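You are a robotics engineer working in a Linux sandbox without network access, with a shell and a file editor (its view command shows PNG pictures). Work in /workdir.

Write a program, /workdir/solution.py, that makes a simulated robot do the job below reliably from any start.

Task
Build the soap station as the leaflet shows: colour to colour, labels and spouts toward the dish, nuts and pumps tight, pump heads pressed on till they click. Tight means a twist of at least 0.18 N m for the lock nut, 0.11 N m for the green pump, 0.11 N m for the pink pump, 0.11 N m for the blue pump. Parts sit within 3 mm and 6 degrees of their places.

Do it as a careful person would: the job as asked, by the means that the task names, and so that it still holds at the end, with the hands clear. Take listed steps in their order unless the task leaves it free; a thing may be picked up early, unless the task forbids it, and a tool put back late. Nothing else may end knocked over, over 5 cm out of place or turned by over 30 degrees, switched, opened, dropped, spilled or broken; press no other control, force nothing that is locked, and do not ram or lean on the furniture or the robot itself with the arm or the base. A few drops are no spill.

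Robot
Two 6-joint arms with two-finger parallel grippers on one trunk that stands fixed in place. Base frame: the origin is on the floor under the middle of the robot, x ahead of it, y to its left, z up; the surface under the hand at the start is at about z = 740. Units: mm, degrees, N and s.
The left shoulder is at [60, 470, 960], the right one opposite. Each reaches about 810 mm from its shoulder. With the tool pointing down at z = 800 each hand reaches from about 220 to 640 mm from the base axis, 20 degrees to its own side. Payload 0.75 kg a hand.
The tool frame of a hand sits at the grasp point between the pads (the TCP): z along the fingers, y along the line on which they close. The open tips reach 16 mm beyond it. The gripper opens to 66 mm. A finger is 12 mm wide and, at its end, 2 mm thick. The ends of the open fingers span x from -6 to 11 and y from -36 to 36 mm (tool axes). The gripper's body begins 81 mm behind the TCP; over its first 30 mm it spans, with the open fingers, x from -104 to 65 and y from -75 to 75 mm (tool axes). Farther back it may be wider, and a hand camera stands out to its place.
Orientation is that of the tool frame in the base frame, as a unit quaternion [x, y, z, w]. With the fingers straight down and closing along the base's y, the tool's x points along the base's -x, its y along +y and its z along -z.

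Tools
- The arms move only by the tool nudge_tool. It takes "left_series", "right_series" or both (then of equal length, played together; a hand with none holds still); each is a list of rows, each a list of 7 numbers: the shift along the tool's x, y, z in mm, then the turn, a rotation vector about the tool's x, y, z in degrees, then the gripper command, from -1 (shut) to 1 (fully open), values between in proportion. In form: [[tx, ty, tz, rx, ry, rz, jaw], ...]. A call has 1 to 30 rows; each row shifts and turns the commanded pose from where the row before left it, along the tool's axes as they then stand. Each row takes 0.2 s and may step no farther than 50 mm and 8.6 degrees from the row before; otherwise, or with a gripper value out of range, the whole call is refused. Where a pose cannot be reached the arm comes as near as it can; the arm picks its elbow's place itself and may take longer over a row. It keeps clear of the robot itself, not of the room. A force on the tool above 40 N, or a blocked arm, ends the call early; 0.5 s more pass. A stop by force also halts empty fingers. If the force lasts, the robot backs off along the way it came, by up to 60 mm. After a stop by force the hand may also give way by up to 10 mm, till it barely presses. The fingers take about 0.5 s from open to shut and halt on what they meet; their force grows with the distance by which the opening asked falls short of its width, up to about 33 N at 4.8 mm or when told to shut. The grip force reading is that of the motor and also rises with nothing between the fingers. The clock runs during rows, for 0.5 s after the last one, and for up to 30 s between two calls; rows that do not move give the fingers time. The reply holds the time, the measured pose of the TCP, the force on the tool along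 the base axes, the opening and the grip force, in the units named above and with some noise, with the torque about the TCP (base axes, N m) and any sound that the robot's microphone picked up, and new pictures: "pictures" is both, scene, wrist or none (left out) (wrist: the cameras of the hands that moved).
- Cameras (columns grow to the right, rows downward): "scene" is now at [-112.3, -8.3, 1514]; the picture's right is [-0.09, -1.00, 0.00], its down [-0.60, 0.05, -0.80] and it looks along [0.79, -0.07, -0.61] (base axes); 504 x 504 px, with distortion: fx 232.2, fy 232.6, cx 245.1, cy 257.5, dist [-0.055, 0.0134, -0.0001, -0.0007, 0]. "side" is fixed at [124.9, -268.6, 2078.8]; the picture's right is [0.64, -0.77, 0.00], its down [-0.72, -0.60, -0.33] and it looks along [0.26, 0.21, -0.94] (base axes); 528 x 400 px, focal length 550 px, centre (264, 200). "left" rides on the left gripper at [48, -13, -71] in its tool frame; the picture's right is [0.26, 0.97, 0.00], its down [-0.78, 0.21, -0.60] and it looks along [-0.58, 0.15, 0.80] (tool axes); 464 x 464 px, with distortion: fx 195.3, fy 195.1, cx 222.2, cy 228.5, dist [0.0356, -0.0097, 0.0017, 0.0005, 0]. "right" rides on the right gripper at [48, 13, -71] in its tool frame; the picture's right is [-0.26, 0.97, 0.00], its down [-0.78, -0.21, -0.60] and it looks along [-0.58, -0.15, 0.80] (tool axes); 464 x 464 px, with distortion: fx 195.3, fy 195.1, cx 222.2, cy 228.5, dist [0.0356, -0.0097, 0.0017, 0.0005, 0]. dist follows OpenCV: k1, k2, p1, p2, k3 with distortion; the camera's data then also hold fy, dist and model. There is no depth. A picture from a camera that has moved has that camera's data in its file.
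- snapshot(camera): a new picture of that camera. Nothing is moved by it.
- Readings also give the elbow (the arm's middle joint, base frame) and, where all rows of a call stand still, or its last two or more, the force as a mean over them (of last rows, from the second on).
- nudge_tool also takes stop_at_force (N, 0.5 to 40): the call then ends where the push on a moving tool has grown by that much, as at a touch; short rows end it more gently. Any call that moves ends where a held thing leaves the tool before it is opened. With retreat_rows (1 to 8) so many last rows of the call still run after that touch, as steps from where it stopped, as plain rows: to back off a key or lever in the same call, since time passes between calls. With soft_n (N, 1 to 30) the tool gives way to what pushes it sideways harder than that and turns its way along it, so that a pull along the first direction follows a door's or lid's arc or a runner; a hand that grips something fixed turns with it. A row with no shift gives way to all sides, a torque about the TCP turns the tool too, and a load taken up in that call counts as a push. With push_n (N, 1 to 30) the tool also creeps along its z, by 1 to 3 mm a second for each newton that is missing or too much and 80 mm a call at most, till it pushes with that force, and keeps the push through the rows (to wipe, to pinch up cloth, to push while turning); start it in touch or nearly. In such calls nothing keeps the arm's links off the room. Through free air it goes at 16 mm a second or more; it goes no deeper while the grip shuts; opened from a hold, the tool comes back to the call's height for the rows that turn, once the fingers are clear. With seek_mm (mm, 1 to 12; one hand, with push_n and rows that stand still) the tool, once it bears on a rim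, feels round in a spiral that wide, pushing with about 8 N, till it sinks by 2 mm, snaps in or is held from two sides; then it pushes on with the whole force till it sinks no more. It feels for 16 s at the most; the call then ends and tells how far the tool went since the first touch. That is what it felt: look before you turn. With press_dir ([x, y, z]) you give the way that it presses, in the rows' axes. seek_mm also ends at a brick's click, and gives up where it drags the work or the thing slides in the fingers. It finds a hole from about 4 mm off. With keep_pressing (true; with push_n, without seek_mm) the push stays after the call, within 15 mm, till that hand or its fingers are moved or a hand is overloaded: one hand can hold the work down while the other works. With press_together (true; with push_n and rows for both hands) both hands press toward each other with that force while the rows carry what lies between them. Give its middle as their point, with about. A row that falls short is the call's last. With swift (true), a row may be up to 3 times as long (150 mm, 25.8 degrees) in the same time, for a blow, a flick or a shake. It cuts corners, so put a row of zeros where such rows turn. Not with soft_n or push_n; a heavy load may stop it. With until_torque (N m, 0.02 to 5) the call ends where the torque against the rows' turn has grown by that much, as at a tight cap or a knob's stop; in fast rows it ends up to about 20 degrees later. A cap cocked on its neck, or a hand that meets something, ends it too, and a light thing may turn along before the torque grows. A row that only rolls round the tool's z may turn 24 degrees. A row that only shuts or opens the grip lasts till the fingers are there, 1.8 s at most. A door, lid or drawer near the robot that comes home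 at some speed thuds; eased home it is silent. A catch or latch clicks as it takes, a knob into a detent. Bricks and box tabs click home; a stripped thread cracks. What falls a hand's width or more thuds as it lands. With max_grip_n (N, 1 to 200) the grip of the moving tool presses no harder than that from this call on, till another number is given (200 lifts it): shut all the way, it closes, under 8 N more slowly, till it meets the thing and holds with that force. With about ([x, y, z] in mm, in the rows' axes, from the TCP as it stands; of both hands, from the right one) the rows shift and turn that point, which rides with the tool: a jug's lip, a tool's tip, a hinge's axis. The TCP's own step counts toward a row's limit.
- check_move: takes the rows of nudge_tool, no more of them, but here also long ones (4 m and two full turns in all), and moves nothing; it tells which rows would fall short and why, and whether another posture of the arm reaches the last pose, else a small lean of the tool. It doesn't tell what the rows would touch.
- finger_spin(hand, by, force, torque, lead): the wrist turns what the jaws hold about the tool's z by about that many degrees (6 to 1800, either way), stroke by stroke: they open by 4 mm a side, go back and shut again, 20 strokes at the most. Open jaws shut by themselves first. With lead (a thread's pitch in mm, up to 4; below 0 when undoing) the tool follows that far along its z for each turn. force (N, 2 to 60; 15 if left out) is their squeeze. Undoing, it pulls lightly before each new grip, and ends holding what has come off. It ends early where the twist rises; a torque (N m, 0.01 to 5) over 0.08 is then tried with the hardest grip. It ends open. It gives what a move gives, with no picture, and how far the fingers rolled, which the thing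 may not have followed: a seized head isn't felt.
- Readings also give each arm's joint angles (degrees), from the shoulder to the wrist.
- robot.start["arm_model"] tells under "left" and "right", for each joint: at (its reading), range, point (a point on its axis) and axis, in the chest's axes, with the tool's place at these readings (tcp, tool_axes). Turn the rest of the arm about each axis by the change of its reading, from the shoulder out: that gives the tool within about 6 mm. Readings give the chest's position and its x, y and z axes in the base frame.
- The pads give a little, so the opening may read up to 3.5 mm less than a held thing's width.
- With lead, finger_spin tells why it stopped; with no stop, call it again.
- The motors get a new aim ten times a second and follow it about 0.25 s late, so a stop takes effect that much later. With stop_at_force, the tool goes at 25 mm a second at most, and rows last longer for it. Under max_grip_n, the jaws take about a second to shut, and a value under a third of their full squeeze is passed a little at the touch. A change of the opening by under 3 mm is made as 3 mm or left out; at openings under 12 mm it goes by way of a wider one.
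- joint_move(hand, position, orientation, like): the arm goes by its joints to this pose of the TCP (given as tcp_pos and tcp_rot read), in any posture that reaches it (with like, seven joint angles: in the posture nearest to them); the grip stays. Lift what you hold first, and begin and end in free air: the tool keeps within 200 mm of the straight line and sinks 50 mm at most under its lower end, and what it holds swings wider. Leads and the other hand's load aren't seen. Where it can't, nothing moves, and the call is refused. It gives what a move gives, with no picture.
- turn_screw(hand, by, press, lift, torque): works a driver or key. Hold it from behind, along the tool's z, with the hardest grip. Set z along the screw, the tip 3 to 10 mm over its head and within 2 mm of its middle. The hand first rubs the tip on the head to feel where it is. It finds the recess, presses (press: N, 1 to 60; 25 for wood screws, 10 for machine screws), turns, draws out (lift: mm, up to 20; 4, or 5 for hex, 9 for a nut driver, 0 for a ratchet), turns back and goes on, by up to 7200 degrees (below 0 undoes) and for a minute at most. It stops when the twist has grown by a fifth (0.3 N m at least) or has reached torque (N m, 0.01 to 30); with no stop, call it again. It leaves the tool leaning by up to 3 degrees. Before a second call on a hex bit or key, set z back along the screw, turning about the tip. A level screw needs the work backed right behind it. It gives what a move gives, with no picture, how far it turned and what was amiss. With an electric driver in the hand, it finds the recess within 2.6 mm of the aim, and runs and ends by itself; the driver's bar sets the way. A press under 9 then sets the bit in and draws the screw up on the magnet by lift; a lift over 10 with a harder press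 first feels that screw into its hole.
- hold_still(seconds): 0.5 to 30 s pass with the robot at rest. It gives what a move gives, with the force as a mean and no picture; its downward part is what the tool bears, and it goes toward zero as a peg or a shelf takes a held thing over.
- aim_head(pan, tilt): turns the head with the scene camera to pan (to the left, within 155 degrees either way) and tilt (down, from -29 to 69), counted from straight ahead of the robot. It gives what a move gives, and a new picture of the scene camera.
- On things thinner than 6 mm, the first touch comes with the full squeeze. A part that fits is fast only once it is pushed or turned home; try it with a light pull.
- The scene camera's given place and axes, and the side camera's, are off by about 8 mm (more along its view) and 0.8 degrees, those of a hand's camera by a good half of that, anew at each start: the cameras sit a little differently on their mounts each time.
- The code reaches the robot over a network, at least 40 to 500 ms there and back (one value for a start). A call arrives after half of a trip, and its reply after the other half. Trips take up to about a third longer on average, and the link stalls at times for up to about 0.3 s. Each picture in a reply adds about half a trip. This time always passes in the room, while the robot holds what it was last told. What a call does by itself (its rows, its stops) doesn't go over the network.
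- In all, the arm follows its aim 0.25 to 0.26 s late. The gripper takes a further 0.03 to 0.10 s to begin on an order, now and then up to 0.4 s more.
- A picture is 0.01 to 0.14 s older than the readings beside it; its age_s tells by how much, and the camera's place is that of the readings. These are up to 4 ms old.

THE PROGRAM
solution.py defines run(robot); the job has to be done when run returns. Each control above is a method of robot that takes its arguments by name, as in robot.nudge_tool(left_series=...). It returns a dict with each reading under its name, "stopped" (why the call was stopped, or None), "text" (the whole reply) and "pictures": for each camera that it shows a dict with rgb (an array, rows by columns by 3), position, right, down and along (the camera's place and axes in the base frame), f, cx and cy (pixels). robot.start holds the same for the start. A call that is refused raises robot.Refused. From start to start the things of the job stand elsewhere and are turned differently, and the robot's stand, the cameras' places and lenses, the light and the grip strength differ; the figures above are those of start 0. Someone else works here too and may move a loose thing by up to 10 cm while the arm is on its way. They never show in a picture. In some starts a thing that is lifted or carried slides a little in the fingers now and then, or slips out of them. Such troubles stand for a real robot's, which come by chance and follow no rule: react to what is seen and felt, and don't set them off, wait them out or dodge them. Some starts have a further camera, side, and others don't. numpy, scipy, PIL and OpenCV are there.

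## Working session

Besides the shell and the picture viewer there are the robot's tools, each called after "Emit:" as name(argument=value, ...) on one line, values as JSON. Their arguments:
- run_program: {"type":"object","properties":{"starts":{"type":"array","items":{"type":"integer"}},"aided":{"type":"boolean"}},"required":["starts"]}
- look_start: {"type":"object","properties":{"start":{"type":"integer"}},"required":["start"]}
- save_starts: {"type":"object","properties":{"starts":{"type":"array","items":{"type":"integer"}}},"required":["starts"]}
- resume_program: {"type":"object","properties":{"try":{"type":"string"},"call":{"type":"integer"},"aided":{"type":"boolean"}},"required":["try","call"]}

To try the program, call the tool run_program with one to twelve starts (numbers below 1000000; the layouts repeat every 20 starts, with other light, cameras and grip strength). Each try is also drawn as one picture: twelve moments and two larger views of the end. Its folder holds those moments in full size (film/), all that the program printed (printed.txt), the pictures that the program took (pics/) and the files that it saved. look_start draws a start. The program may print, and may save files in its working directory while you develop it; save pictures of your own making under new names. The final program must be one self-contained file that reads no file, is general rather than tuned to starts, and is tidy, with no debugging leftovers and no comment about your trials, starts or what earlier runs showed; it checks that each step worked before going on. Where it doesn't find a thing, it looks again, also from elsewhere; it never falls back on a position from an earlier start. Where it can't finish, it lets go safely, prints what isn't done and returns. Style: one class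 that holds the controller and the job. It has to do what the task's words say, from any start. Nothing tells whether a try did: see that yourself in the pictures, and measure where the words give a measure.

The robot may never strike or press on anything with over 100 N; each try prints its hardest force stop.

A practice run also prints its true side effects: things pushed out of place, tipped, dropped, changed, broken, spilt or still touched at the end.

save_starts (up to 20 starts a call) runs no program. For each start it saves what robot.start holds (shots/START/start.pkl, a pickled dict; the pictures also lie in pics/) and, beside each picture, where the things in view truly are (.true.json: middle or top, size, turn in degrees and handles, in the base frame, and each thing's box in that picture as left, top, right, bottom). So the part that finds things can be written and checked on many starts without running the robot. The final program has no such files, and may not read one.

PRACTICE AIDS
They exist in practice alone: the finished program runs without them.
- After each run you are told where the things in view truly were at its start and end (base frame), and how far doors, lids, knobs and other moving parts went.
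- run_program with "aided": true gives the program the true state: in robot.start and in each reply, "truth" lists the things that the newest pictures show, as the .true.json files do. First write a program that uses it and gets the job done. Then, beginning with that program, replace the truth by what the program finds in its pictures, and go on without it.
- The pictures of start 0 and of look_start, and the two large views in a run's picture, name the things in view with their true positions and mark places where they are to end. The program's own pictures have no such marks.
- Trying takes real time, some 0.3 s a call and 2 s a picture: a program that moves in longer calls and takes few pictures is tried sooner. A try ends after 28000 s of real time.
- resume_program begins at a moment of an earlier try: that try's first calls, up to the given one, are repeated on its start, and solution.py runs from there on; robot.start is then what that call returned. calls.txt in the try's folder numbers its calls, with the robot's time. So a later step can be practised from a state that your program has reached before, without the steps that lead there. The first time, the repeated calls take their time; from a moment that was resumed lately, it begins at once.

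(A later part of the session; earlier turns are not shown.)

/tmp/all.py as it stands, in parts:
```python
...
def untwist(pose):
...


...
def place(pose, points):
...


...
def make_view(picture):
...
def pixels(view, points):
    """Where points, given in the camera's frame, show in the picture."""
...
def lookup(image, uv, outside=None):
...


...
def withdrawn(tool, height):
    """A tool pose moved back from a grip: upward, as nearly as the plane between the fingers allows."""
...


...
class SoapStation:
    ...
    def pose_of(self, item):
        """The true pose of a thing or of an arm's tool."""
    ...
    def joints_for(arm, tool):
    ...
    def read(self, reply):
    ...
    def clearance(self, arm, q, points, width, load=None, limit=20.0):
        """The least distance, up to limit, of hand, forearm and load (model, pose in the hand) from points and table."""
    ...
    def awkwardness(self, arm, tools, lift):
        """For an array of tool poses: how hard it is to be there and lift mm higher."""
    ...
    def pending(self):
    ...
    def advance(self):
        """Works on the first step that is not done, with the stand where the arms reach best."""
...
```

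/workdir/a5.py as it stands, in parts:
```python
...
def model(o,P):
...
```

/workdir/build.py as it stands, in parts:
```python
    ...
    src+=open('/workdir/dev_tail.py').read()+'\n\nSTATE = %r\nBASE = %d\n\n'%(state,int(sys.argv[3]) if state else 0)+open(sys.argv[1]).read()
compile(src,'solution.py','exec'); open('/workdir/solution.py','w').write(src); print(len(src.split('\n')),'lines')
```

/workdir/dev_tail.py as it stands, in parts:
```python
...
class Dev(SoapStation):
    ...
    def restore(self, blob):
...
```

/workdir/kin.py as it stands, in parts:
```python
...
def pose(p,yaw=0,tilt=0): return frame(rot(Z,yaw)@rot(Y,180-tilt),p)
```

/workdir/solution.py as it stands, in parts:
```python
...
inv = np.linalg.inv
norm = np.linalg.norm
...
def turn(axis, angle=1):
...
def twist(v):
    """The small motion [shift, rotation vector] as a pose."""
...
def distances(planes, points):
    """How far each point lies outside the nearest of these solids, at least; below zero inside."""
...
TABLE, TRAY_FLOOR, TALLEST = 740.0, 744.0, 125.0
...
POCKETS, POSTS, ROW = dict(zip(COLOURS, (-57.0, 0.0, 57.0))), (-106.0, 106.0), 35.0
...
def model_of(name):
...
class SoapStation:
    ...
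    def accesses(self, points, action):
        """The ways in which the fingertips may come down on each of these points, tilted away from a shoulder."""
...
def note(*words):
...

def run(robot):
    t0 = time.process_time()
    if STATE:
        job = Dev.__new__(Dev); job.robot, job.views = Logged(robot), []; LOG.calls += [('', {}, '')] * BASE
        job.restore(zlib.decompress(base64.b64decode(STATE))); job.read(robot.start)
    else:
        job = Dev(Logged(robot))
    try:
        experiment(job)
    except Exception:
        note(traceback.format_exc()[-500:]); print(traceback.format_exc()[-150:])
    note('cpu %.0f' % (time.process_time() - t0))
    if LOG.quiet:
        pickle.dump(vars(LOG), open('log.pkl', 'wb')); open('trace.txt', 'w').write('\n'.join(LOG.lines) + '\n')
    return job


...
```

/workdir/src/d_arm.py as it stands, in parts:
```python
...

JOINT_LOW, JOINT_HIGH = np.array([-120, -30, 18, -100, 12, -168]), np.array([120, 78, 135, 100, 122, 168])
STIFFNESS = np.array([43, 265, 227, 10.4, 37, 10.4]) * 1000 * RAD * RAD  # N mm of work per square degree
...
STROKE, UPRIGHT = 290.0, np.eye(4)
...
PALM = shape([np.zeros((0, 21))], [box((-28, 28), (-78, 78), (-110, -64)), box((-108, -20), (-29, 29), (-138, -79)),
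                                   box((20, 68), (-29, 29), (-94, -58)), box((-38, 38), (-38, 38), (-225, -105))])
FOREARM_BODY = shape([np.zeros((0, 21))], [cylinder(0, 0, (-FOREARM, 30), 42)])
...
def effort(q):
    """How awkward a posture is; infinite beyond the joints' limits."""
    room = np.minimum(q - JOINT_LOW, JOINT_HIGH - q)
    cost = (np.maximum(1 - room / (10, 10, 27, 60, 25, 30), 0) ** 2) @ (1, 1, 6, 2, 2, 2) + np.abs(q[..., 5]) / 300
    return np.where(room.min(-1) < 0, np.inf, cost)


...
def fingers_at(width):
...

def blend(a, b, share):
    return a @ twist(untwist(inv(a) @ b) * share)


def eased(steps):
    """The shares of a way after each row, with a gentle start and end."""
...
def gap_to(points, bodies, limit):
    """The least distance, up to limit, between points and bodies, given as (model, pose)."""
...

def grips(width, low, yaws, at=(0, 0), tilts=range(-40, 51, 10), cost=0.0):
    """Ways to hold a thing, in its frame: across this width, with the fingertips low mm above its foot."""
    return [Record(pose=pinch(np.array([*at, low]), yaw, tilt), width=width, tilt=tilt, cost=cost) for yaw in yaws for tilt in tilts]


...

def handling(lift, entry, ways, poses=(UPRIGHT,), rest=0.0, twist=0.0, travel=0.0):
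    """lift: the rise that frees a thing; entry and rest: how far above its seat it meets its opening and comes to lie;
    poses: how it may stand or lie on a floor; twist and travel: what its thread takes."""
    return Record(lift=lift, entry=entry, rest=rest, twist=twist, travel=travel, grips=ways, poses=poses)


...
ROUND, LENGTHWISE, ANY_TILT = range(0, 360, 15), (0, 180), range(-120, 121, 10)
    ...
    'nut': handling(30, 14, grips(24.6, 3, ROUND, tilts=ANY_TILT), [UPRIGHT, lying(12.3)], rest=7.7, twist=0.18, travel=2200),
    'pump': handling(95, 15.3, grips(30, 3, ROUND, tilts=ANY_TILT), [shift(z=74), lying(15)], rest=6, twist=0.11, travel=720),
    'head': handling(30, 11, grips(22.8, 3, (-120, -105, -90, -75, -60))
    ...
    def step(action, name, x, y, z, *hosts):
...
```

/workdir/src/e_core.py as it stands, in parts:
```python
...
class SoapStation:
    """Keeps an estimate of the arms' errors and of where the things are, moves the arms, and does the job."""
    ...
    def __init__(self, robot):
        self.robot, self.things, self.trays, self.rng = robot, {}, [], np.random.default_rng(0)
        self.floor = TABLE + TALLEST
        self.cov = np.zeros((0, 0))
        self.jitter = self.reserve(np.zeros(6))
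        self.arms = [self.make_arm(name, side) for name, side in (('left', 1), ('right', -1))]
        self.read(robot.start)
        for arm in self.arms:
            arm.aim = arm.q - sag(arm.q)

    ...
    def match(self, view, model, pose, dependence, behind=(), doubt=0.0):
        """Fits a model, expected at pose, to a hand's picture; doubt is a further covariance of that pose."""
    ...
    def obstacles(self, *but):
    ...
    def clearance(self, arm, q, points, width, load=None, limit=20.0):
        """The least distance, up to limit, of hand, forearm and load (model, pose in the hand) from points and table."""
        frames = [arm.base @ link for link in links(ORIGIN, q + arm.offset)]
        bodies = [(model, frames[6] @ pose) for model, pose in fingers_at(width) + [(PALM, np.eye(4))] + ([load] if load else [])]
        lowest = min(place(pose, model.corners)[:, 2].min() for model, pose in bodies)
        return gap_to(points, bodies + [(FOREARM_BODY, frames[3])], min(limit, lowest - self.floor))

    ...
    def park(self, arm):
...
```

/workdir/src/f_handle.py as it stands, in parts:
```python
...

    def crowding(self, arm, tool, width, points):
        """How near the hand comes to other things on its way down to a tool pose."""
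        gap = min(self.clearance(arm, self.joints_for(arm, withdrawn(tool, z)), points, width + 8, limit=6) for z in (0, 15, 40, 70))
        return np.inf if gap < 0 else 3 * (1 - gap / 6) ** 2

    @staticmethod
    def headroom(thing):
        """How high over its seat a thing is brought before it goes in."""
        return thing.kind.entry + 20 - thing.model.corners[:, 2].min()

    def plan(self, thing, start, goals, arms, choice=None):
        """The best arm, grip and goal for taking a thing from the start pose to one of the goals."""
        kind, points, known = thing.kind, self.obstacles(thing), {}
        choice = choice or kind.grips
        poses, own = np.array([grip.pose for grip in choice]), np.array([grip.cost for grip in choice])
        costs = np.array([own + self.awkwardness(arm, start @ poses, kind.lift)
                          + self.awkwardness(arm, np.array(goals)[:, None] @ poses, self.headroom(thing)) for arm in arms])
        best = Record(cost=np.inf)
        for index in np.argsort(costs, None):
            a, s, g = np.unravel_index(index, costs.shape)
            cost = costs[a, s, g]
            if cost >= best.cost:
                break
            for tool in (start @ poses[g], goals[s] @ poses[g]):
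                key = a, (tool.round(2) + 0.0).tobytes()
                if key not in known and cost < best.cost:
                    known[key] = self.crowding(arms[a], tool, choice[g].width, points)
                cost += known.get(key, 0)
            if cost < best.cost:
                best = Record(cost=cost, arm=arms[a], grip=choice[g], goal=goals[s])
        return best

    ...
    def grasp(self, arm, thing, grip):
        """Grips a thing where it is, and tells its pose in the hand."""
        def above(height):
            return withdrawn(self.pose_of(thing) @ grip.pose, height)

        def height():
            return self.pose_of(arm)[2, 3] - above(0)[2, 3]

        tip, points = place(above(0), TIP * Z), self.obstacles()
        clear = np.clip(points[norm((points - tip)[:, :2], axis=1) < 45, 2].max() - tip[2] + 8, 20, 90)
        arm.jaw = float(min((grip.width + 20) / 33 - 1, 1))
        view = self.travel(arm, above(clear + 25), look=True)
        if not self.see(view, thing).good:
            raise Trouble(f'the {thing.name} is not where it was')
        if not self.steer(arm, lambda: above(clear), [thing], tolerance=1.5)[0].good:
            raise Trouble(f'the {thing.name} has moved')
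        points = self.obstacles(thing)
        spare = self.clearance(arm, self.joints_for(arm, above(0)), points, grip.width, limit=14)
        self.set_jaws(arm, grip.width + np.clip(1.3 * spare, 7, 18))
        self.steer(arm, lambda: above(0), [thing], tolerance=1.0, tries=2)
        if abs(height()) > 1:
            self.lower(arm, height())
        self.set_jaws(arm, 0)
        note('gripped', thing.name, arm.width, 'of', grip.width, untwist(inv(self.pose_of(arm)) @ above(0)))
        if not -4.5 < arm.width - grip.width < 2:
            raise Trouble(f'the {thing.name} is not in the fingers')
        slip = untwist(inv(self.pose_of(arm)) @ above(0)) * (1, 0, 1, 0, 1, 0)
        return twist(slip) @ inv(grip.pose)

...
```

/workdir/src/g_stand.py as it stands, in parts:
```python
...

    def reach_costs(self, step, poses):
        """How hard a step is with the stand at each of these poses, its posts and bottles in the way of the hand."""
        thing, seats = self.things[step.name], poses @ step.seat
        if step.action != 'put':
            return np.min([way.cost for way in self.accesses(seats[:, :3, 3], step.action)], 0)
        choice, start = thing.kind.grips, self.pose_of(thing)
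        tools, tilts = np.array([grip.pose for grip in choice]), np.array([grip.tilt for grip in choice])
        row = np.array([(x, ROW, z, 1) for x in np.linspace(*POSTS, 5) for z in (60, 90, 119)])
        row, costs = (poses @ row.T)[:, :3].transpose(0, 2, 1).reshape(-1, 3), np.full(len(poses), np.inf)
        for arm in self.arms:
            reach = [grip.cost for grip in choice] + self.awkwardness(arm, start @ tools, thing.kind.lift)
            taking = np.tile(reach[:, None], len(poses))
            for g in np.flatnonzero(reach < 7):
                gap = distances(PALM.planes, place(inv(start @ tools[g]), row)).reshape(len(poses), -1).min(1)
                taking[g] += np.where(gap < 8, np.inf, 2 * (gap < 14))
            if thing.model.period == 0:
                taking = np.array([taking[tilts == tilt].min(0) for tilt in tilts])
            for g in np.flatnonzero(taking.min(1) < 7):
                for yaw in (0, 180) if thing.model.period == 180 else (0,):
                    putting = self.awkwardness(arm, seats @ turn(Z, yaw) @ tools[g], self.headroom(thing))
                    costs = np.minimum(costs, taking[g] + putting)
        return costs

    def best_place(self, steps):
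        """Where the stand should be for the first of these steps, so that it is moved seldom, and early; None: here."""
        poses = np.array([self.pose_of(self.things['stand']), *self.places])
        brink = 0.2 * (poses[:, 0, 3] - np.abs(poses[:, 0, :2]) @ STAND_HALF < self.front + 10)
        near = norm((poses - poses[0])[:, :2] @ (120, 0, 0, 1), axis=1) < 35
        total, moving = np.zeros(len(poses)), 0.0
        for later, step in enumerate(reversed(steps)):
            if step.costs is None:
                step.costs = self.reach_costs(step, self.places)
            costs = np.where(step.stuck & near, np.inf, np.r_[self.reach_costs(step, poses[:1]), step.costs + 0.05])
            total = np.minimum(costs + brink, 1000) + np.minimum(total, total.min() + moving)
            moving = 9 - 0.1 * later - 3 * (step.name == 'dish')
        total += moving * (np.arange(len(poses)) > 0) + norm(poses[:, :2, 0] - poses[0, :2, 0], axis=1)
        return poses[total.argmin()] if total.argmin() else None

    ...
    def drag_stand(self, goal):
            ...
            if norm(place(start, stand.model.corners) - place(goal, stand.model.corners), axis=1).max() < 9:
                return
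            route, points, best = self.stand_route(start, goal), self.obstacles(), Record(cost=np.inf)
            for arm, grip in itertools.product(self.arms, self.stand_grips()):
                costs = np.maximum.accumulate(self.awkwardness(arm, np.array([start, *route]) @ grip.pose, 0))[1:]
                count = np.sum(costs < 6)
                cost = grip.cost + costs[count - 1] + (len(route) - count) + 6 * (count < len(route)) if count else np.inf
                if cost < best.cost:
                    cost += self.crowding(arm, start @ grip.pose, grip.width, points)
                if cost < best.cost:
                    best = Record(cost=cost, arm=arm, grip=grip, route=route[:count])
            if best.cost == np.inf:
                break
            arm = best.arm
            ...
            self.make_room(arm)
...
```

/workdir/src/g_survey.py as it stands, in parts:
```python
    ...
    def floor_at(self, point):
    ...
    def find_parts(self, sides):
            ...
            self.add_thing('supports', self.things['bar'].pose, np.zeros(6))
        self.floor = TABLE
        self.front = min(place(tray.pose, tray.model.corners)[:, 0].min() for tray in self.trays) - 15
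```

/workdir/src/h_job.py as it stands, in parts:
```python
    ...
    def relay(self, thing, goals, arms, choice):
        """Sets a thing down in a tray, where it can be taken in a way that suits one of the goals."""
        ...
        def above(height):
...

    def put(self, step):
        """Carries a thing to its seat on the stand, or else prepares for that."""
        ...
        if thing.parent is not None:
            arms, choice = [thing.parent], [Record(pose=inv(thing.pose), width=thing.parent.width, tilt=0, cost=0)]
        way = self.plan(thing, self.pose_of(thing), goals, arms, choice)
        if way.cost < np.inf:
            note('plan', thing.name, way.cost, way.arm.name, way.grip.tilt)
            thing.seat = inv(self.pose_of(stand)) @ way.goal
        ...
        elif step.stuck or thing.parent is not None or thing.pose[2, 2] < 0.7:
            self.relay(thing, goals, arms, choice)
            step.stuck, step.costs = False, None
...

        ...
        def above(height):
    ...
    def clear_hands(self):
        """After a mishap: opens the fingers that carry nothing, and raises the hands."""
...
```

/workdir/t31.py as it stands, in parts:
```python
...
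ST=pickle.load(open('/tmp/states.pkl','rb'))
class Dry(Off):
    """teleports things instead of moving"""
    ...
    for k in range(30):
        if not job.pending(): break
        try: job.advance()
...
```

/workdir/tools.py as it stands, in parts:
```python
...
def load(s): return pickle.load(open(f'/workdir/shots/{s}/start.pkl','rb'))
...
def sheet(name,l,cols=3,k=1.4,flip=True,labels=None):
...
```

```bash
cd /workdir && python -c "
import pickle
s=pickle.load(open('shots/0/start.pkl','rb'))
for j in s['arm_model']['left']['joints'] if 'joints' in s['arm_model']['left'] else s['arm_model']['left'].items(): print(j)
" | cut -c1-900
cat > t32.py <<'E'
import sys; args=sys.argv[1:]; sys.argv=['x']
exec(open('t31.py').read())
def why(job,arm,tool,width,thing):
    out=[]
    for z in (0,15,40,70):
        q=job.joints_for(arm,withdrawn(tool,z))
        g={n:job.clearance(arm,q,place(job.pose_of(t),t.model.skin),width+8,limit=6) for n,t in job.things.items() if t is not thing}
        k=min(g,key=g.get); out.append('%s %.1f'%(k,g[k]))
    return out
n=int(args[0]); name=args[1]
job=Dry.__new__(Dry); job.robot=None; job.restore(ST[n]); T=job.things
while job.pending()[0].name!=name: job.advance()
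d=T[name]; print(untwist(d.pose), d.pose[:3,2], 'stand',untwist(T['stand'].pose)); arm=job.arms[int(args[2])]; out=[]
for g in d.kind.grips:
    tool=d.pose@g.pose; c=job.awkwardness(arm,tool[None],d.kind.lift)[0]
    out.append((c,g,tool))
for c,g,tool in sorted(out,key=lambda o:o[0])[:14]: print('%.1f'%c,g.tilt,tool[:3,2],tool[:3,1],job.joints_for(arm,tool).round(),why(job,arm,tool,g.width,d))
E
python t32.py 111 "green pump" 0 | sed 's/  */ /g'; python t32.py 110 "pink head" 0| sed 's/  */ /g'
```

```text
('at', [29.83, 3.27, 0.01, 96.03, 0.0, 81.82, 29.72])
('range', [[-175.0, 175.0], [-104.0, 70.0], [0.0, 0.0], [2.0, 178.0], [-175.0, 175.0], [-105.0, 126.0], [-175.0, 175.0]])
('point', [[60.0, 470.0, -48.1], [60.0, 470.0, 0.0], [60.0, 470.0, 0.0], [126.4, 431.9, 296.1], [297.6, 333.8, 263.8], [383.2, 284.7, 247.6], [381.5, 285.7, 142.9]])
('axis', [[0.0, 0.0, -1.0], [0.4974, 0.8675, 0.0], [0.0, 0.0, 0.0], [0.4974, 0.8675, 0.0], [-0.8561, 0.4908, 0.1616], [0.4974, 0.8675, 0.0], [0.017, -0.0097, 0.9998]])
('slides', [False, False, False, False, False, False, False])
('tcp', [379.9, 286.6, 47.9])
('tool_axes', [[-0.9999, 0.001, 0.0162], [0.0012, 1.0, 0.0097], [-0.0162, 0.0097, -0.9998]])
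[580.21 365.4 759. -24.2 87.62 24.2 ] [0.86 0.51 0. ] stand [512.32 122.23 740. 0. 0. 90. ]
0.1 90 [ 0. 0. -1.] [-0.51 0.86 0. ] [-11. 62. 54. 1. 64. -41.] ['bottle tray -7.2', 'bottle tray -2.6', 'bottle tray 4.3', 'leaflet 6.0']
0.2 100 [ 0.15 0.09 -0.98] [-0.51 0.86 0. ] [-13. 58. 64. 10. 52. -49.] ['bottle tray -11.0', 'bottle tray -5.1', 'bottle tray 1.0', 'leaflet 6.0']
0.3 110 [ 0.29 0.18 -0.94] [-0.51 0.86 0. ] [-16. 55. 72. 24. 42. -62.] ['bottle tray -11.0', 'bottle tray -6.4', 'bottle tray -1.3', 'leaflet 6.0']
0.4 90 [ 0.13 -0.22 -0.97] [-0.5 0.83 -0.26] [ -6. 57. 67. -15. 49. -27.] ['bottle tray -11.0', 'bottle tray -7.1', 'bottle tray -4.3', 'bottle tray 2.7']
0.4 80 [-0.02 -0.31 -0.95] [-0.5 0.83 -0.26] [ -4. 63. 55. -19. 64. -24.] ['bottle tray -6.5', 'bottle tray -5.5', 'bottle tray -0.8', 'bottle tray 3.5']
0.4 100 [ 0.28 -0.13 -0.95] [-0.5 0.83 -0.26] [ -9. 53. 76. -7. 35. -34.] ['bottle tray -11.0', 'bottle tray -9.2', 'bottle tray -4.8', 'bottle tray 3.0']
0.5 -90 [-0. -0. -1.] [ 0.51 -0.86 0. ] [-11. 61. 57. 1. 63. 138.] ['bottle tray -10.0', 'bottle tray -5.3', 'bottle tray 2.0', 'leaflet 6.0']
0.5 -100 [ 0.15 0.09 -0.98] [ 0.51 -0.86 0. ] [-14. 56. 66. 11. 51. 130.] ['bottle tray -11.0', 'bottle tray -6.4', 'bottle tray -0.6', 'leaflet 6.0']
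0.5 100 [ 0.02 0.31 -0.95] [-0.5 0.83 0.26] [-17. 66. 49. 20. 71. -53.] ['bottle tray -6.1', 'bottle tray 0.4', 'leaflet 6.0', 'leaflet 6.0']
0.5 -110 [ 0.29 0.18 -0.94] [ 0.51 -0.86 0. ] [-17. 54. 74. 24. 41. 117.] ['bottle tray -11.0', 'bottle tray -6.3', 'bottle tray -2.3', 'leaflet 6.0']
0.6 120 [ 0.43 0.26 -0.87] [-0.51 0.86 0. ] [-19. 53. 79. 43. 35. -82.] ['bottle tray -3.9', 'bottle tray -8.9', 'bottle tray -4.1', 'leaflet 6.0']
0.6 110 [ 0.17 0.38 -0.91] [-0.5 0.83 0.26] [-20. 62. 59. 30. 61. -62.] ['bottle tray -10.1', 'bottle tray -4.2', 'leaflet 6.0', 'leaflet 6.0']
0.6 -120 [ 0.43 0.26 -0.87] [ 0.51 -0.86 0. ] [-20. 53. 81. 44. 35. 97.] ['bottle tray -10.6', 'bottle tray -8.9', 'bottle tray -4.6', 'leaflet 6.0']
0.7 -100 [ 0.02 0.31 -0.95] [ 0.5 -0.83 -0.26] [-18. 65. 51. 20. 70. 125.] ['bottle tray -7.0', 'bottle tray -3.8', 'leaflet 6.0', 'leaflet 6.0']
[272.34 446.93 744. 0. 0. -25.03] [0. 0. 1.] stand [352.69 149.04 740. 0.03 -0.04 -98.09]
0.9 -40 [-0.53 -0.37 -0.77] [-0.57 0.82 0. ] [ 10. 42. 114. -22. 61. -8.] ['bottle tray -10.9', 'bottle tray -10.8', 'bottle tray -4.2', 'leaflet 6.0']
1.5 -40 [-0.41 -0.49 -0.77] [-0.77 0.64 0. ] [ 16. 41. 118. -29. 57. -11.] ['bottle tray -11.0', 'bottle tray -11.0', 'bottle tray -3.7', 'leaflet 6.0']
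1.7 -30 [-0.41 -0.29 -0.87] [-0.57 0.82 0. ] [ 8. 36. 121. -21. 51. -11.] ['bottle tray -10.8', 'bottle tray -10.8', 'bottle tray 1.0', 'leaflet 6.0']
2.4 -30 [-0.32 -0.38 -0.87] [-0.77 0.64 0. ] [ 12. 34. 124. -28. 48. -15.] ['bottle tray -11.0', 'bottle tray -11.0', 'bottle tray 0.5', 'leaflet 6.0']
2.5 -40 [-0.27 -0.58 -0.77] [-0.91 0.42 0. ] [ 21. 39. 123. -38. 53. -13.] ['bottle tray -10.9', 'bottle tray -10.9', 'bottle tray -3.0', 'leaflet 6.0']
3.1 -20 [-0.28 -0.2 -0.94] [-0.57 0.82 0. ] [ 4. 30. 127. -19. 40. -15.] ['bottle tray -10.7', 'bottle tray -8.0', 'leaflet 6.0', 'leaflet 6.0']
3.4 -40 [-0.06 0.64 -0.77] [1. 0.09 0. ] [-34. 38. 126. 36. 50. 19.] ['bottle tray -0.7', 'bottle tray -0.7', 'bottle tray 0.8', 'leaflet 6.0']
3.7 -30 [-0.21 -0.45 -0.87] [-0.91 0.42 0. ] [ 16. 33. 128. -36. 44. -18.] ['bottle tray -10.9', 'bottle tray -10.7', 'bottle tray 2.4', 'leaflet 6.0']
3.9 -20 [-0.22 -0.26 -0.94] [-0.77 0.64 0. ] [ 8. 29. 129. -25. 38. -21.] ['bottle tray -10.8', 'bottle tray -8.1', 'bottle tray 5.6', 'leaflet 6.0']
4.3 -40 [-0.11 -0.63 -0.77] [-0.98 0.17 0. ] [ 25. 37. 128. -48. 48. -12.] ['bottle tray -6.9', 'bottle tray -6.2', 'bottle tray -2.0', 'leaflet 6.0']
4.3 50 [-0.07 0.76 -0.64] [-1. -0.09 0. ] [ -38. 43. 121. 36. 60. -165.] ['bottle tray -1.1', 'bottle tray -1.3', 'bottle tray 0.5', 'leaflet 6.0']
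4.5 30 [-0.32 -0.38 -0.87] [ 0.77 -0.64 0. ] [ 12. 33. 124. -28. 49. 165.] ['bottle tray -11.0', 'bottle tray -11.0', 'bottle tray 1.7', 'leaflet 6.0']
4.5 -30 [-0.04 0.5 -0.87] [1. 0.09 0. ] [-29. 32. 130. 34. 41. 25.] ['bottle tray -0.1', 'bottle tray -0.5', 'bottle tray 4.3', 'leaflet 6.0']
4.7 40 [-0.27 -0.58 -0.77] [ 0.91 -0.42 0. ] [ 21. 38. 123. -37. 54. 167.] ['bottle tray -10.9', 'bottle tray -10.9', 'bottle tray -0.4', 'leaflet 6.0']
```

```bash
cd /workdir && python - <<'E'
import re
def sub(f,a,b,n=1):
    s=open('src/'+f).read(); assert s.count(a)>=1,(f,a); open('src/'+f,'w').write(s.replace(a,b) if n==0 else s.replace(a,b,n))
sub('d_arm.py',"np.array([120, 78, 135, 100, 122, 168])","np.array([120, 78, 150, 100, 122, 168])")
sub('d_arm.py',"room / (10, 10, 27, 60, 25, 30)","room / (10, 10, 27, 60, 25, 30)")
sub('d_arm.py','''def blend(a, b, share):
    return a @ twist(untwist(inv(a) @ b) * share)


''','''def hand_at(tool, width):
    return [(model, tool @ pose) for model, pose in fingers_at(width)] + [(PALM, tool)]


''')
sub('d_arm.py','''def grips(width''','''def crowding(tool, width, points):
    """How near the hand comes to these points on its way down to a tool pose."""
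    gap = gap_to(points, [body for z in (0, 15, 40, 70) for body in hand_at(withdrawn(tool, z), width + 8)], 6)
    return np.inf if gap < 0 else 3 * (1 - gap / 6) ** 2


def grips(width''')
sub('d_arm.py','''def handling(lift, entry, ways, poses=(UPRIGHT,), rest=0.0, twist=0.0, travel=0.0):
    """lift: the rise that frees a thing; entry and rest: how far above its seat it meets its opening and comes to lie;
    poses: how it may stand or lie on a floor; twist and travel: what its thread takes."""
    return Record(lift=lift, entry=entry, rest=rest, twist=twist, travel=travel, grips=ways, poses=poses)''',
'''def handling(lift, entry, ways, poses=(UPRIGHT,), rest=0.0, twist=0.0, travel=0.0, makeshifts=()):
    """lift: the rise that frees a thing; entry and rest: how far above its seat it meets its opening and comes to lie;
    poses: how it may stand or lie on a floor; twist and travel: what its thread takes;
    makeshifts: grips that serve only to move it to a better place."""
    return Record(lift=lift, entry=entry, rest=rest, twist=twist, travel=travel, grips=ways, poses=poses, makeshifts=makeshifts)''')
sub('d_arm.py',"rest=6, twist=0.11, travel=720),","rest=6, twist=0.11, travel=720,\n                     makeshifts=grips(7.5, 23, ROUND, tilts=(70, 80, 90, -70, -80, -90), cost=2)),")
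sub('e_core.py','''        bodies = [(model, frames[6] @ pose) for model, pose in fingers_at(width) + [(PALM, np.eye(4))] + ([load] if load else [])]
        lowest = min(place(pose, model.corners)[:, 2].min() for model, pose in bodies)
        return gap_to(points, bodies + [(FOREARM_BODY, frames[3])], min(limit, lowest - self.floor))''',
'''        bodies = hand_at(frames[6], width) + ([(load[0], frames[6] @ load[1])] if load else [])
        height = min(place(pose, model.corners)[:, 2].min() for model, pose in bodies) - self.floor_at(frames[6][:3, 3])
        return gap_to(points, bodies + [(FOREARM_BODY, frames[3])], min(limit, height - self.unexplored))''')
sub('e_core.py',"self.floor = TABLE + TALLEST","self.unexplored = TALLEST")
sub('g_survey.py',"self.floor = TABLE\n","self.unexplored = 0\n")
sub('f_handle.py','''    def crowding(self, arm, tool, width, points):
        """How near the hand comes to other things on its way down to a tool pose."""
        gap = min(self.clearance(arm, self.joints_for(arm, withdrawn(tool, z)), points, width + 8, limit=6) for z in (0, 15, 40, 70))
        return np.inf if gap < 0 else 3 * (1 - gap / 6) ** 2
''','''    def hindrance(self, arm, tool, width, points):
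        """How much other things are in the way of hand and arm at a tool pose."""
        touches = self.clearance(arm, self.joints_for(arm, tool), points, width + 8, limit=1) < 0.5
        return np.inf if touches else crowding(tool, width, points)
''')
sub('f_handle.py',"known[key] = self.crowding(arms[a]","known[key] = self.hindrance(arms[a]")
sub('f_handle.py','''        points = self.obstacles(thing)
        spare = self.clearance(arm, self.joints_for(arm, above(0)), points, grip.width, limit=14)
''','''        spare = gap_to(self.obstacles(thing), hand_at(above(0), grip.width), 14)
''')
sub('g_stand.py',"cost += self.crowding(arm","cost += self.hindrance(arm")
s=open('src/g_stand.py').read()
a=s.index('    def reach_costs'); b=s.index('    def best_place')
s=s[:a]+'''    def foresee(self, step):
        """For each grip: how hard it will be for each arm to take a step's thing, and how crowded its seat will be."""
        thing, stand = self.things[step.name], self.things['stand']
        steps = list(itertools.takewhile(lambda other: other is not step, itertools.chain(*self.panels)))
        built = np.vstack([stand.model.skin] + [place(other.seat, model_of(other.name).skin) for other in steps if other.action == 'put'])
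        others = self.obstacles(thing, stand, *(self.things[other.name] for other in steps))
        tools = self.pose_of(thing) @ np.array([grip.pose for grip in thing.kind.grips])
        taking = np.array([[grip.cost for grip in thing.kind.grips] + self.awkwardness(arm, tools, thing.kind.lift) for arm in self.arms])
        others = others[norm(others - self.pose_of(thing)[:3, 3], axis=1) < 250]
        for g in np.flatnonzero(taking.min(0) < 7):
            taking[:, g] += crowding(tools[g], thing.kind.grips[g].width, others)
        seats = [step.seat @ turn(Z, yaw) for yaw in ((0, 180) if thing.model.period == 180 else (0,))]
        putting = [(g, seat @ grip.pose, crowding(seat @ grip.pose, grip.width, built))
                   for g, grip in enumerate(thing.kind.grips) for seat in seats if abs(grip.tilt) <= 50]
        return Record(tools=tools, taking=taking, putting=[way for way in putting if way[2] < np.inf])

    def reach_costs(self, step, poses):
        """How hard a step is with the stand at each of these poses, its posts and bottles in the way of the hand."""
        if step.action != 'put':
            return np.min([way.cost for way in self.accesses((poses @ step.seat)[:, :3, 3], step.action)], 0)
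        thing, step.outlook = self.things[step.name], step.outlook or self.foresee(step)
        tilts = np.array([grip.tilt for grip in thing.kind.grips])
        row = np.array([(x, ROW, z, 1) for x in np.linspace(*POSTS, 5) for z in (60, 90, 119)])
        row, costs = (poses @ row.T)[:, :3].transpose(0, 2, 1).reshape(-1, 3), np.full(len(poses), np.inf)
        for arm, reach in zip(self.arms, step.outlook.taking):
            taking = np.tile(reach[:, None], len(poses))
            for g in np.flatnonzero(reach < 7):
                gap = distances(PALM.planes, place(inv(step.outlook.tools[g]), row)).reshape(len(poses), -1).min(1)
                taking[g] += np.where(gap < 8, np.inf, 2 * (gap < 14))
            if thing.model.period == 0:
                taking = np.array([taking[tilts == tilt].min(0) for tilt in tilts])
            for g, tool, crowded in step.outlook.putting:
                if taking[g].min() < 7:
                    costs = np.minimum(costs, taking[g] + crowded + self.awkwardness(arm, poses @ tool, self.headroom(thing)))
        return costs

'''+s[b:]
s=s.replace('''            if step.costs is None:
                step.costs = self.reach_costs(step, self.places)
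''','''            if step.costs is None:
                step.outlook = None
                step.costs = self.reach_costs(step, self.places)
''')
open('src/g_stand.py','w').write(s)
sub('h_job.py','''        if way.cost < np.inf:
            note('plan\'''','''        if way.cost < (3.5 if thing.parent is None and thing.pose[2, 2] < 0.7 and step.tries < 4 else np.inf):
            note('plan\'''')
sub('h_job.py',"self.relay(thing, goals, arms, choice)","self.relay(thing, goals, arms, choice if thing.parent else [*choice, *thing.kind.makeshifts])")
s=open('src/h_job.py').read()
s+='''
    def retire(self):
        """Sets down what a hand still holds, and takes the hands away from the work."""
        self.clear_hands()
        for arm in self.arms:
            if arm.held:
                self.relay(arm.held, [self.pose_of(arm.held)], [arm], [self.present_grip(arm)])
        for arm in self.arms:
            self.park(arm)

    def work(self):
        for task in (self.prepare, self.assemble):
            try:
                task()
            except (Trouble, self.robot.Refused) as trouble:
                print('Stopped:', trouble)
                break
        try:
            self.retire()
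        except (Trouble, self.robot.Refused) as trouble:
            print('The hands could not be cleared:', trouble)
        left = ', '.join(f'{step.action} {step.name}' for step in self.pending()) if self.panels else 'all of the job'
        print(f'Not done: {left}.' if left else 'The soap station is built.')
'''
s=s.replace('''            arms, choice = [thing.parent], [Record(pose=inv(thing.pose), width=thing.parent.width, tilt=0, cost=0)]
''','''            arms, choice = [thing.parent], [self.present_grip(thing.parent)]
''').replace('''    def put(self, step):''','''    @staticmethod
    def present_grip(arm):
        return Record(pose=inv(arm.held.pose), width=arm.width, tilt=0, cost=0)

    def put(self, step):''')
open('src/h_job.py','w').write(s)
sub('e_core.py',"self.unexplored = TALLEST","self.panels, self.unexplored = [], TALLEST")
open('src/z_run.py','w').write('''def run(robot):
    SoapStation(robot).work()
''')
sub('../build.py',"compile(src,'solution.py','exec')","""if sys.argv[1]=='final':
    import re
    src=''.join(l for l in src.splitlines(True) if not re.match(r'\\s*(note\\(|self\\.checkpoint\\()',l))
compile(src,'solution.py','exec')""")
E
grep -n "blend\|self.floor\b" src/*.py dev*.py; sed -i 's/if not job.pending(): break/if not job.pending(): break\n        job.pending()[0].tries+=1/' t31.py; time python t30.py; (python t31.py 101 102 103 106 108 > /tmp/o1.txt & python t31.py 110 111 113 116 119 > /tmp/o2.txt; wait; cat /tmp/o1.txt /tmp/o2.txt | sed 's/  */ /g' | cut -c1-170)
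```

```text
101 cpu 23 left 0
 drag to [357.36 50.65 90. ] 
 relay blue pump 1.2726671057888954 left 70 [480.42 385.37 759. -38.68 83.84 38.68] tool z [ 0.02 -0.55 -0.84] y [-0.86 0.41 -0.29] q [ 14. 45. 100. -39. 52. -15.]
 lift [60.62 35. 0. ] 14.73696522496007 
 plan blue pump 2.052086390771429 left 50 tool z [-0.42 -0.49 -0.77] y [-0.76 0.65 0. ] q [ 3. 64. 62. -24. 85. -38.]
 lift [0. 0. 0.] 16.0 
102 cpu 18 left 0
 plan grid 5.461191874147626 right 40 tool z [ 0.64 0. -0.77] y [-0.01 1. -0. ] q [ 51. 44. 104. -79. 31. 122.]
 drag to [408.66 82.5 90. ] 
 plan nut 2 5.1784918852647 right 50 tool z [ 0.56 -0.48 -0.67] y [0.71 0.7 0.08] q [ 48. 69. 55. -52. 68. 121.]
 relay blue pump 0.45345309599865435 left -90 [550.58 406.91 759. -75.9 64.76 75.9 ] tool z [-0. 0. -1.] y [-0.77 0.63 0. ] q [-11. 56. 68. -1. 56. -62.]
 lift [0. 0. 0.] 16.0 
 plan blue pump 2.141852536238392 left -40 tool z [ 0.12 -0.76 -0.64] y [ 0.99 0.16 -0. ] q [ 12. 61. 75. -59. 64. 129.]
 lift [17.5 30.31 0. ] 15.649999999999858 
103 cpu 13 left 0
 drag to [494.72 29.13 -90. ] 
 drag to [494.72 29.13 90. ] 
 plan nut 2 5.468093651211211 right 50 tool z [ 0.38 0.66 -0.64] y [-0.87 0.5 -0. ] q [ 19. 71. 52. 67. 35. -92.]
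 drag to [549.72 128.13 0. ] 
106 cpu 19 left 0
 drag to [412.57 117.34 -90. ] 
 plan grid 4.2640740508264106 right 40 tool z [ 0.64 -0. -0.77] y [0. 1. 0.] q [ 56. 49. 93. -70. 36. 112.]
 drag to [412.57 117.34 90. ] 
 drag to [412.57 171.34 -90. ] 
 relay blue pump 0.470719731521797 left -90 [554.09 451.49 759. -75.7 64.9 75.7 ] tool z [ 0. 0. -1.] y [-0.89 0.46 0. ] q [ -0. 55. 69. 4. 56. -62.]
 lift [0. 0. 0.] 16.0 
 plan blue pump 2.0973969798283068 left -40 tool z [ 0.12 -0.76 -0.64] y [ 0.99 0.15 -0. ] q [ 16. 63. 71. -50. 69. 129.]
 lift [17.5 30.31 0. ] 15.65 
108 cpu 14 left 0
 drag to [487.89 76.43 -90. ] 
 plan grid 4.856158600699896 right 40 tool z [ 0.64 -0. -0.77] y [0. 1. 0.] q [ 40. 52. 85. -65. 28. 106.]
 drag to [504.89 76.43 90. ] 
 plan bar 4.686187859072029 right -40 tool z [ 0.64 -0. -0.77] y [-0. -1. -0.] q [ 31. 49. 93. -80. 21. -65.]
 drag to [504.89 94.43 -90. ] 
 drag to [504.89 130.43 90. ] 
110 cpu 18 left 0
 plan nut 1 4.649333021842888 left 20 tool z [ 0.09 -0.33 -0.94] y [0.97 0.26 0. ] q [-50. 75. 32. -13. 54. 31.]
 plan pink head 4.061361360978228 left -10 tool z [-0.02 0.17 -0.98] y [1. 0.09 0. ] q [-15. 23. 137. 19. 24. 52.]
111 cpu 56 left 4
 drag to [495.32 77.23 -90. ] 
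 plan dish 4.094847888655828 right 40 tool z [ 0.64 -0. -0.77] y [0. 1. 0.] q [ 48. 60. 69. -57. 35. 93.]
 plan grid 5.1907200492724535 right 40 tool z [ 0.64 -0.05 -0.77] y [0.07 1. 0. ] q [ 42. 54. 80. -63. 31. 100.]
 drag to [512.32 77.23 90. ] 
 plan bar 5.20812563592462 right -40 tool z [ 0.64 -0. -0.77] y [-0. -1. -0.] q [ 33. 49. 93. -84. 20. -69.]
 drag to [512.32 122.23 -90. ] 
 drag to [495.32 122.23 90. ] 
 relay green pump 2.770870014944884 left 90 [625.83 380.1 759. -84.84 57.7 84.84] tool z [ 0. 0. -1.] y [-0.51 0.86 -0. ] q [ -9. 66. 47. 1. 68. -40.]
 lift [60.62 35. 0. ] 15.096473701853132 
 relay green pump 2.4591193544149976 left 80 [656.45 423.1 759. -89.32 53.7 89.32] tool z [ 0.06 -0.16 -0.98] y [-0.93 -0.37 -0. ] q [ -5. 65. 50. -9. 62. -111.]
 lift [0. 0. 0.] 15.999999999999844 
 relay green pump 2.186516286895648 left 80 [633.9 414.31 759. -91.47 51.67 91.47] tool z [ 0.08 -0.15 -0.98] y [-0.88 -0.47 0. ] q [ -1. 71. 38. -8. 68. -115.]
 lift [0. 0. 0.] 16.0 
 relay green pump 0.5891970903132178 left -80 [620.97 405.92 759. -82.19 59.92 82.19] tool z [ 0.09 -0.15 -0.98] y [0.86 0.52 0. ] q [-2. 66. 48. -8. 62. 61.]
 lift [17.5 30.31 0. ] 15.65 
 relay green pump 0.6179006320431981 left -80 [622.08 406.2 759. -78.85 62.55 78.85] tool z [ 0.05 -0.17 -0.98] y [0.95 0.31 0. ] q [-3. 65. 50. -9. 63. 74.]
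 lift [0. 0. 0.] 16.0 
 relay green pump 0.6303357599535051 left -80 [615.39 422.87 759. -75.69 64.91 75.69] tool z [ 0.04 -0.17 -0.98] y [0.97 0.23 0. ] q [-3. 66. 48. -9. 65. 79.]
 lift [0. 0. 0.] 16.0 
 relay green pump 1.0322395139434521 left 80 [636.95 386.92 759. -98.96 43.9 98.96] tool z [ 0.03 -0.17 -0.98] y [-0.99 -0.15 0. ] q [ -0. 64. 51. -10. 65. -94.]
 lift [0. 0. 0.] 15.78548644058472 
 relay green pump 1.4711769556522714 left 80 [628.62 394.47 759. 83.87 58.53 -83.87] tool z [ 0.12 -0.13 -0.98] y [-0.74 -0.67 -0. ] q [ -5. 64. 52. -7. 58. -133.]
 lift [0. 0. 0.] 16.0 
 relay green pump 1.31674790230712 left 80 [639.48 393.5 759. -99.99 42.75 99.99] tool z [ 0.06 0.16 -0.98] y [ 0.94 -0.34 0. ] q [-13. 68. 43. 12. 69. 94.]
 lift [0. 0. 0.] 15.999999999999844 
 relay green pump 1.4998598828338516 left 80 [ 627.25 321.74 759. 110.93 28.84 -110.93] tool z [ 0.12 -0.13 -0.98] y [-0.72 -0.69 -0. ] q [ -4. 64. 51. -6. 58. -134.]
 lift [0. 0. 0.] 15.999999999999687 
 relay green pump 1.481645090799305 left 80 [ 635.54 372.4 759. 104.26 37.68 -104.26] tool z [ 0.15 0.08 -0.98] y [ 0.49 -0.87 0. ] q [-19. 65. 49. 10. 60. 129.]
 lift [35. 0. 0.] 15.65 
 relay green pump 3.09832717949066 left 80 [603.78 420.72 759. -61.11 74.14 61.11] tool z [ 0.13 0.11 -0.98] y [ 0.64 -0.77 0. ] q [-14. 65. 49. 11. 61. 123.]
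 lift [0. 0. 0.] 16.0 
 plan green pump 4.2589806569146225 left -50 tool z [-0.12 -0.63 -0.77] y [ 0.98 -0.19 0. ] q [ 9. 77. 34. -36. 86. 119.]
 lift [0. 0. 0.] 16.0 
 plan green head 4.3993560234185125 left -10 tool z [ 0.02 -0.17 -0.98] y [-1. -0.09 -0. ] q [ -16. 46. 89. -12. 43. -101.]
113 cpu 16 left 0
 drag to [365.59 -22.6 -90. ] 
 plan blue head 4.458426567835939 left 40 tool z [ 0.41 0.49 -0.77] y [-0.77 0.64 0. ] q [ -54. 40. 118. 54. 50. -153.]
116 cpu 19 left 0
 drag to [360.35 134.94 -90. ] 
 plan bar 4.181056362151027 right -40 tool z [ 0.64 -0. -0.77] y [-0. -1. -0.] q [ 53. 41. 112. -89. 31. -48.]
 relay blue pump 0.44653532497589066 left -90 [502.39 446.46 759. -75.54 65.02 75.54] tool z [-0. 0. -1.] y [-0.74 0.68 0. ] q [ -9. 45. 89. 4. 46. -59.]
 lift [0. 0. 0.] 15.999999999999687 
 plan blue pump 2.093241694120857 left -40 tool z [ 0.11 -0.76 -0.64] y [ 0.99 0.15 -0. ] q [ 18. 57. 85. -53. 65. 134.]
 lift [17.5 30.31 0. ] 15.649999999999858 
119 cpu 21 left 0
 drag to [349.86 52.9 90. ] 
 relay green pump 4.509433892755171 left 70 [480.58 384.95 759. -38.98 83.74 38.98] tool z [-0.34 0.24 -0.91] y [ 0.91 0.33 -0.26] q [-30. 58. 67. 4. 80. 40.]
 lift [35. 0. 0.] 15.65 
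 plan green pump 1.8750047012197903 left 50 tool z [-0.41 -0.49 -0.77] y [-0.77 0.64 0. ] q [ 3. 64. 62. -26. 85. -39.]
 lift [0. 0. 0.] 15.999999999999844 
real	3m3.223s
user	3m15.353s
sys	0m0.515s
```

```bash
cd /workdir && python - <<'E'
from tools import *
import json,glob,cv2,numpy as np
ims=[cv2.imread(glob.glob(f'shots/{n}/pics/*scene.png')[0])[100:400,:,::-1] for n in (11,10,4,1,13,19)]
sheet('a',ims,2,1.3)
for n in range(20):
    T={}
    for f in glob.glob(f'shots/{n}/pics/*.true.json'):
        for t in json.load(open(f)) if isinstance(json.load(open(f)),list) else json.load(open(f))['things']: T[t['name']]=t
    print(n,[(k,[round(c) for c in v['centre'][:2]]) for k,v in T.items() if not any(w in k for w in ('pump','drip','lock','soap')) or k=='pump bottle tray'])
E
```

```text
0 [('pump bottle tray', [526, 275])]
1 [('pump bottle tray', [426, 325])]
2 [('pump bottle tray', [476, 375])]
3 [('pump bottle tray', [576, 325])]
4 [('pump bottle tray', [426, 425])]
5 [('pump bottle tray', [426, 375])]
6 []
7 [('pump bottle tray', [426, 375])]
8 []
9 [('pump bottle tray', [426, 275])]
10 [('pump bottle tray', [376, 425])]
11 [('pump bottle tray', [576, 375])]
12 [('pump bottle tray', [476, 375])]
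13 [('pump bottle tray', [426, 225])]
14 [('pump bottle tray', [426, 275])]
15 [('pump bottle tray', [526, 325])]
16 []
17 [('pump bottle tray', [526, 325])]
18 [('pump bottle tray', [476, 325])]
19 [('pump bottle tray', [426, 325])]
```

View /workdir/v/a.png

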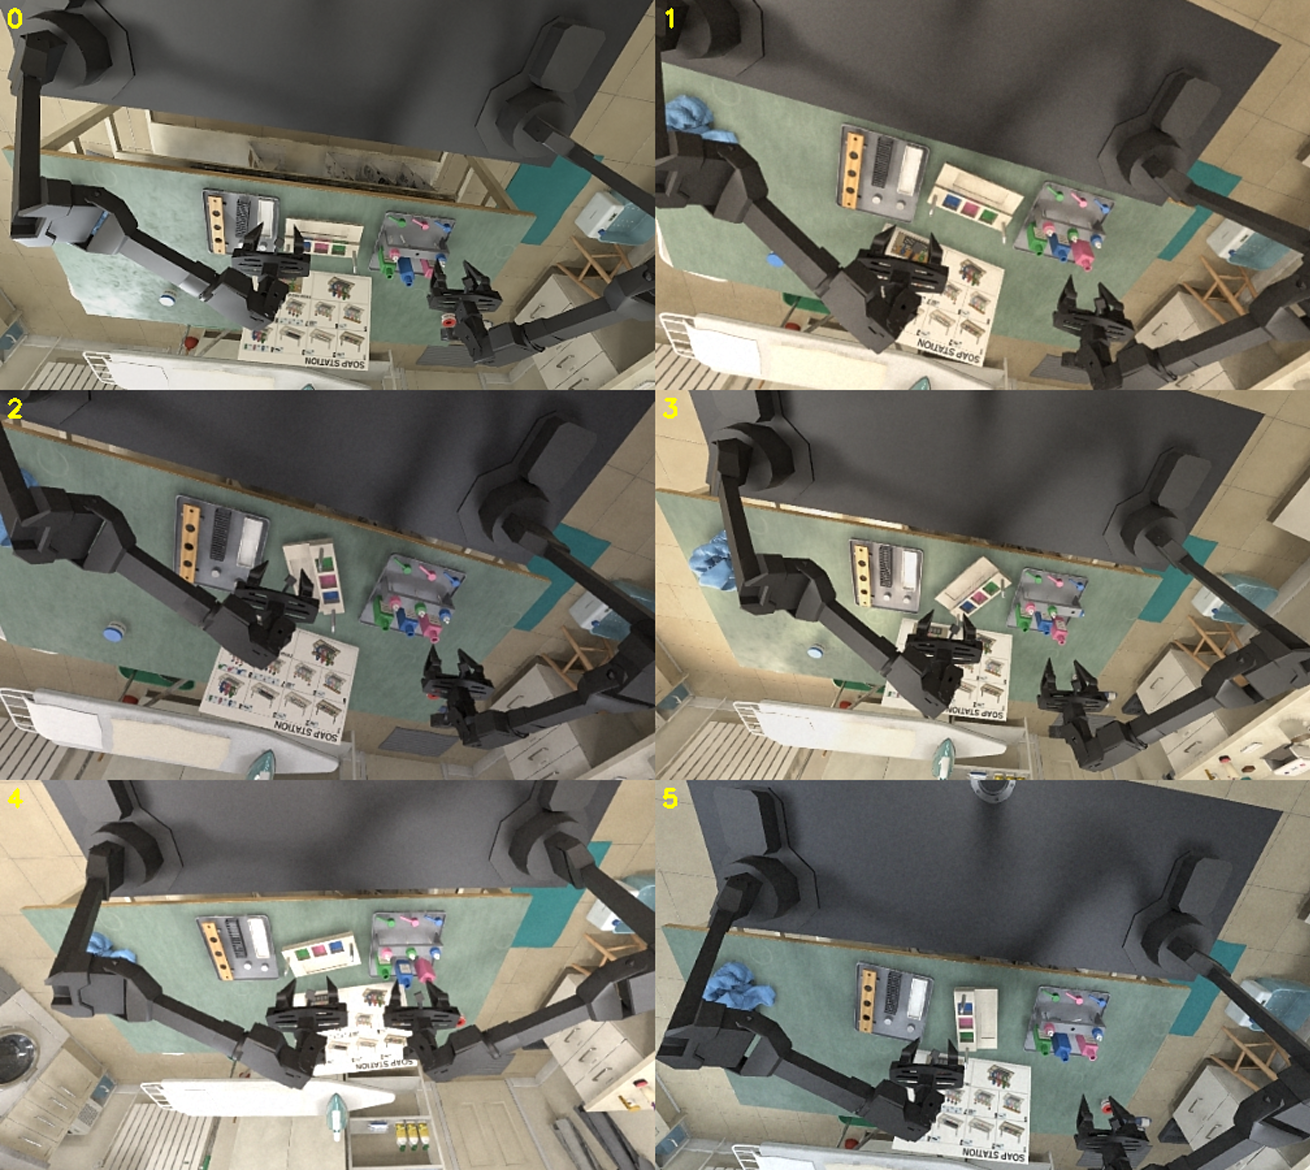

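```bash
cd /workdir && python - <<'E'
from dev import *
s=pickle.load(open('shots/0/start.pkl','rb')); print(s['pictures'].keys())
for cam in ('scene','side'):
    v=make_view(s['pictures'][cam]); print(cam,v.pose[:3,3])
    for y in (-200,-100,0,100):
        xs=np.arange(0,420,1.); P=np.c_[xs,np.full(len(xs),y),np.full(len(xs),800)]
        g=lookup(v.rgb,pixels(v,place(inv(v.pose),P))[None])[0]; w=g[:,0]-g[:,2]
        print(y,[ (int(x),int(a),int(b)) for x,a,b in zip(xs,g.mean(1),w)][150:330:10])
E
```

```text
dict_keys(['scene', 'right', 'left', 'side'])
scene [-112.3   -8.3 1514. ]
-200 [(150, 66, 4), (160, 65, 4), (170, 64, 4), (180, 67, 4), (190, 65, 7), (200, 63, 28), (210, 60, 29), (220, 75, 31), (230, 101, 32), (240, 85, 23), (250, 78, 20), (260, 74, 21), (270, 94, 29), (280, 98, 34), (290, 75, 34), (300, 63, 37), (310, 90, 54), (320, 102, 30)]
-100 [(150, 53, 3), (160, 56, 3), (170, 55, 3), (180, 58, 3), (190, 56, 5), (200, 64, 29), (210, 60, 28), (220, 78, 29), (230, 88, 29), (240, 85, 28), (250, 82, 29), (260, 84, 29), (270, 75, 28), (280, 71, 26), (290, 67, 26), (300, 69, 32), (310, 89, 52), (320, 103, 25)]
0 [(150, 47, 4), (160, 45, 3), (170, 45, 2), (180, 46, 3), (190, 47, 6), (200, 59, 25), (210, 55, 27), (220, 66, 29), (230, 71, 27), (240, 65, 20), (250, 70, 20), (260, 75, 27), (270, 70, 26), (280, 48, 24), (290, 51, 22), (300, 48, 28), (310, 79, 50), (320, 100, 22)]
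100 [(150, 30, 5), (160, 29, 5), (170, 30, 5), (180, 27, 5), (190, 25, 9), (200, 60, 27), (210, 57, 25), (220, 66, 27), (230, 76, 25), (240, 72, 18), (250, 77, 21), (260, 73, 19), (270, 56, 15), (280, 43, 15), (290, 54, 19), (300, 51, 28), (310, 72, 50), (320, 98, 17)]
side [ 124.9 -268.6 2078.8]
-200 [(150, 66, 4), (160, 66, 4), (170, 65, 6), (180, 65, 6), (190, 86, 30), (200, 83, 30), (210, 84, 30), (220, 84, 29), (230, 86, 29), (240, 86, 30), (250, 86, 29), (260, 86, 29), (270, 85, 28), (280, 63, 9), (290, 66, 6), (300, 63, 7), (310, 65, 7), (320, 64, 7)]
-100 [(150, 59, 4), (160, 59, 5), (170, 57, 4), (180, 60, 4), (190, 14, 4), (200, 65, 23), (210, 68, 25), (220, 74, 27), (230, 74, 28), (240, 74, 28), (250, 75, 28), (260, 73, 28), (270, 73, 27), (280, 74, 27), (290, 74, 28), (300, 72, 28), (310, 68, 28), (320, 61, 27)]
0 [(150, 46, 5), (160, 47, 4), (170, 47, 4), (180, 47, 4), (190, 76, 27), (200, 77, 28), (210, 76, 27), (220, 74, 28), (230, 75, 28), (240, 75, 30), (250, 74, 28), (260, 76, 28), (270, 75, 28), (280, 76, 30), (290, 73, 30), (300, 69, 30), (310, 66, 28), (320, 66, 30)]
100 [(150, 28, 5), (160, 25, 5), (170, 24, 6), (180, 25, 6), (190, 75, 25), (200, 73, 24), (210, 71, 26), (220, 72, 26), (230, 68, 25), (240, 70, 24), (250, 73, 25), (260, 73, 26), (270, 70, 26), (280, 69, 26), (290, 70, 25), (300, 68, 25), (310, 65, 24), (320, 61, 24)]
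```

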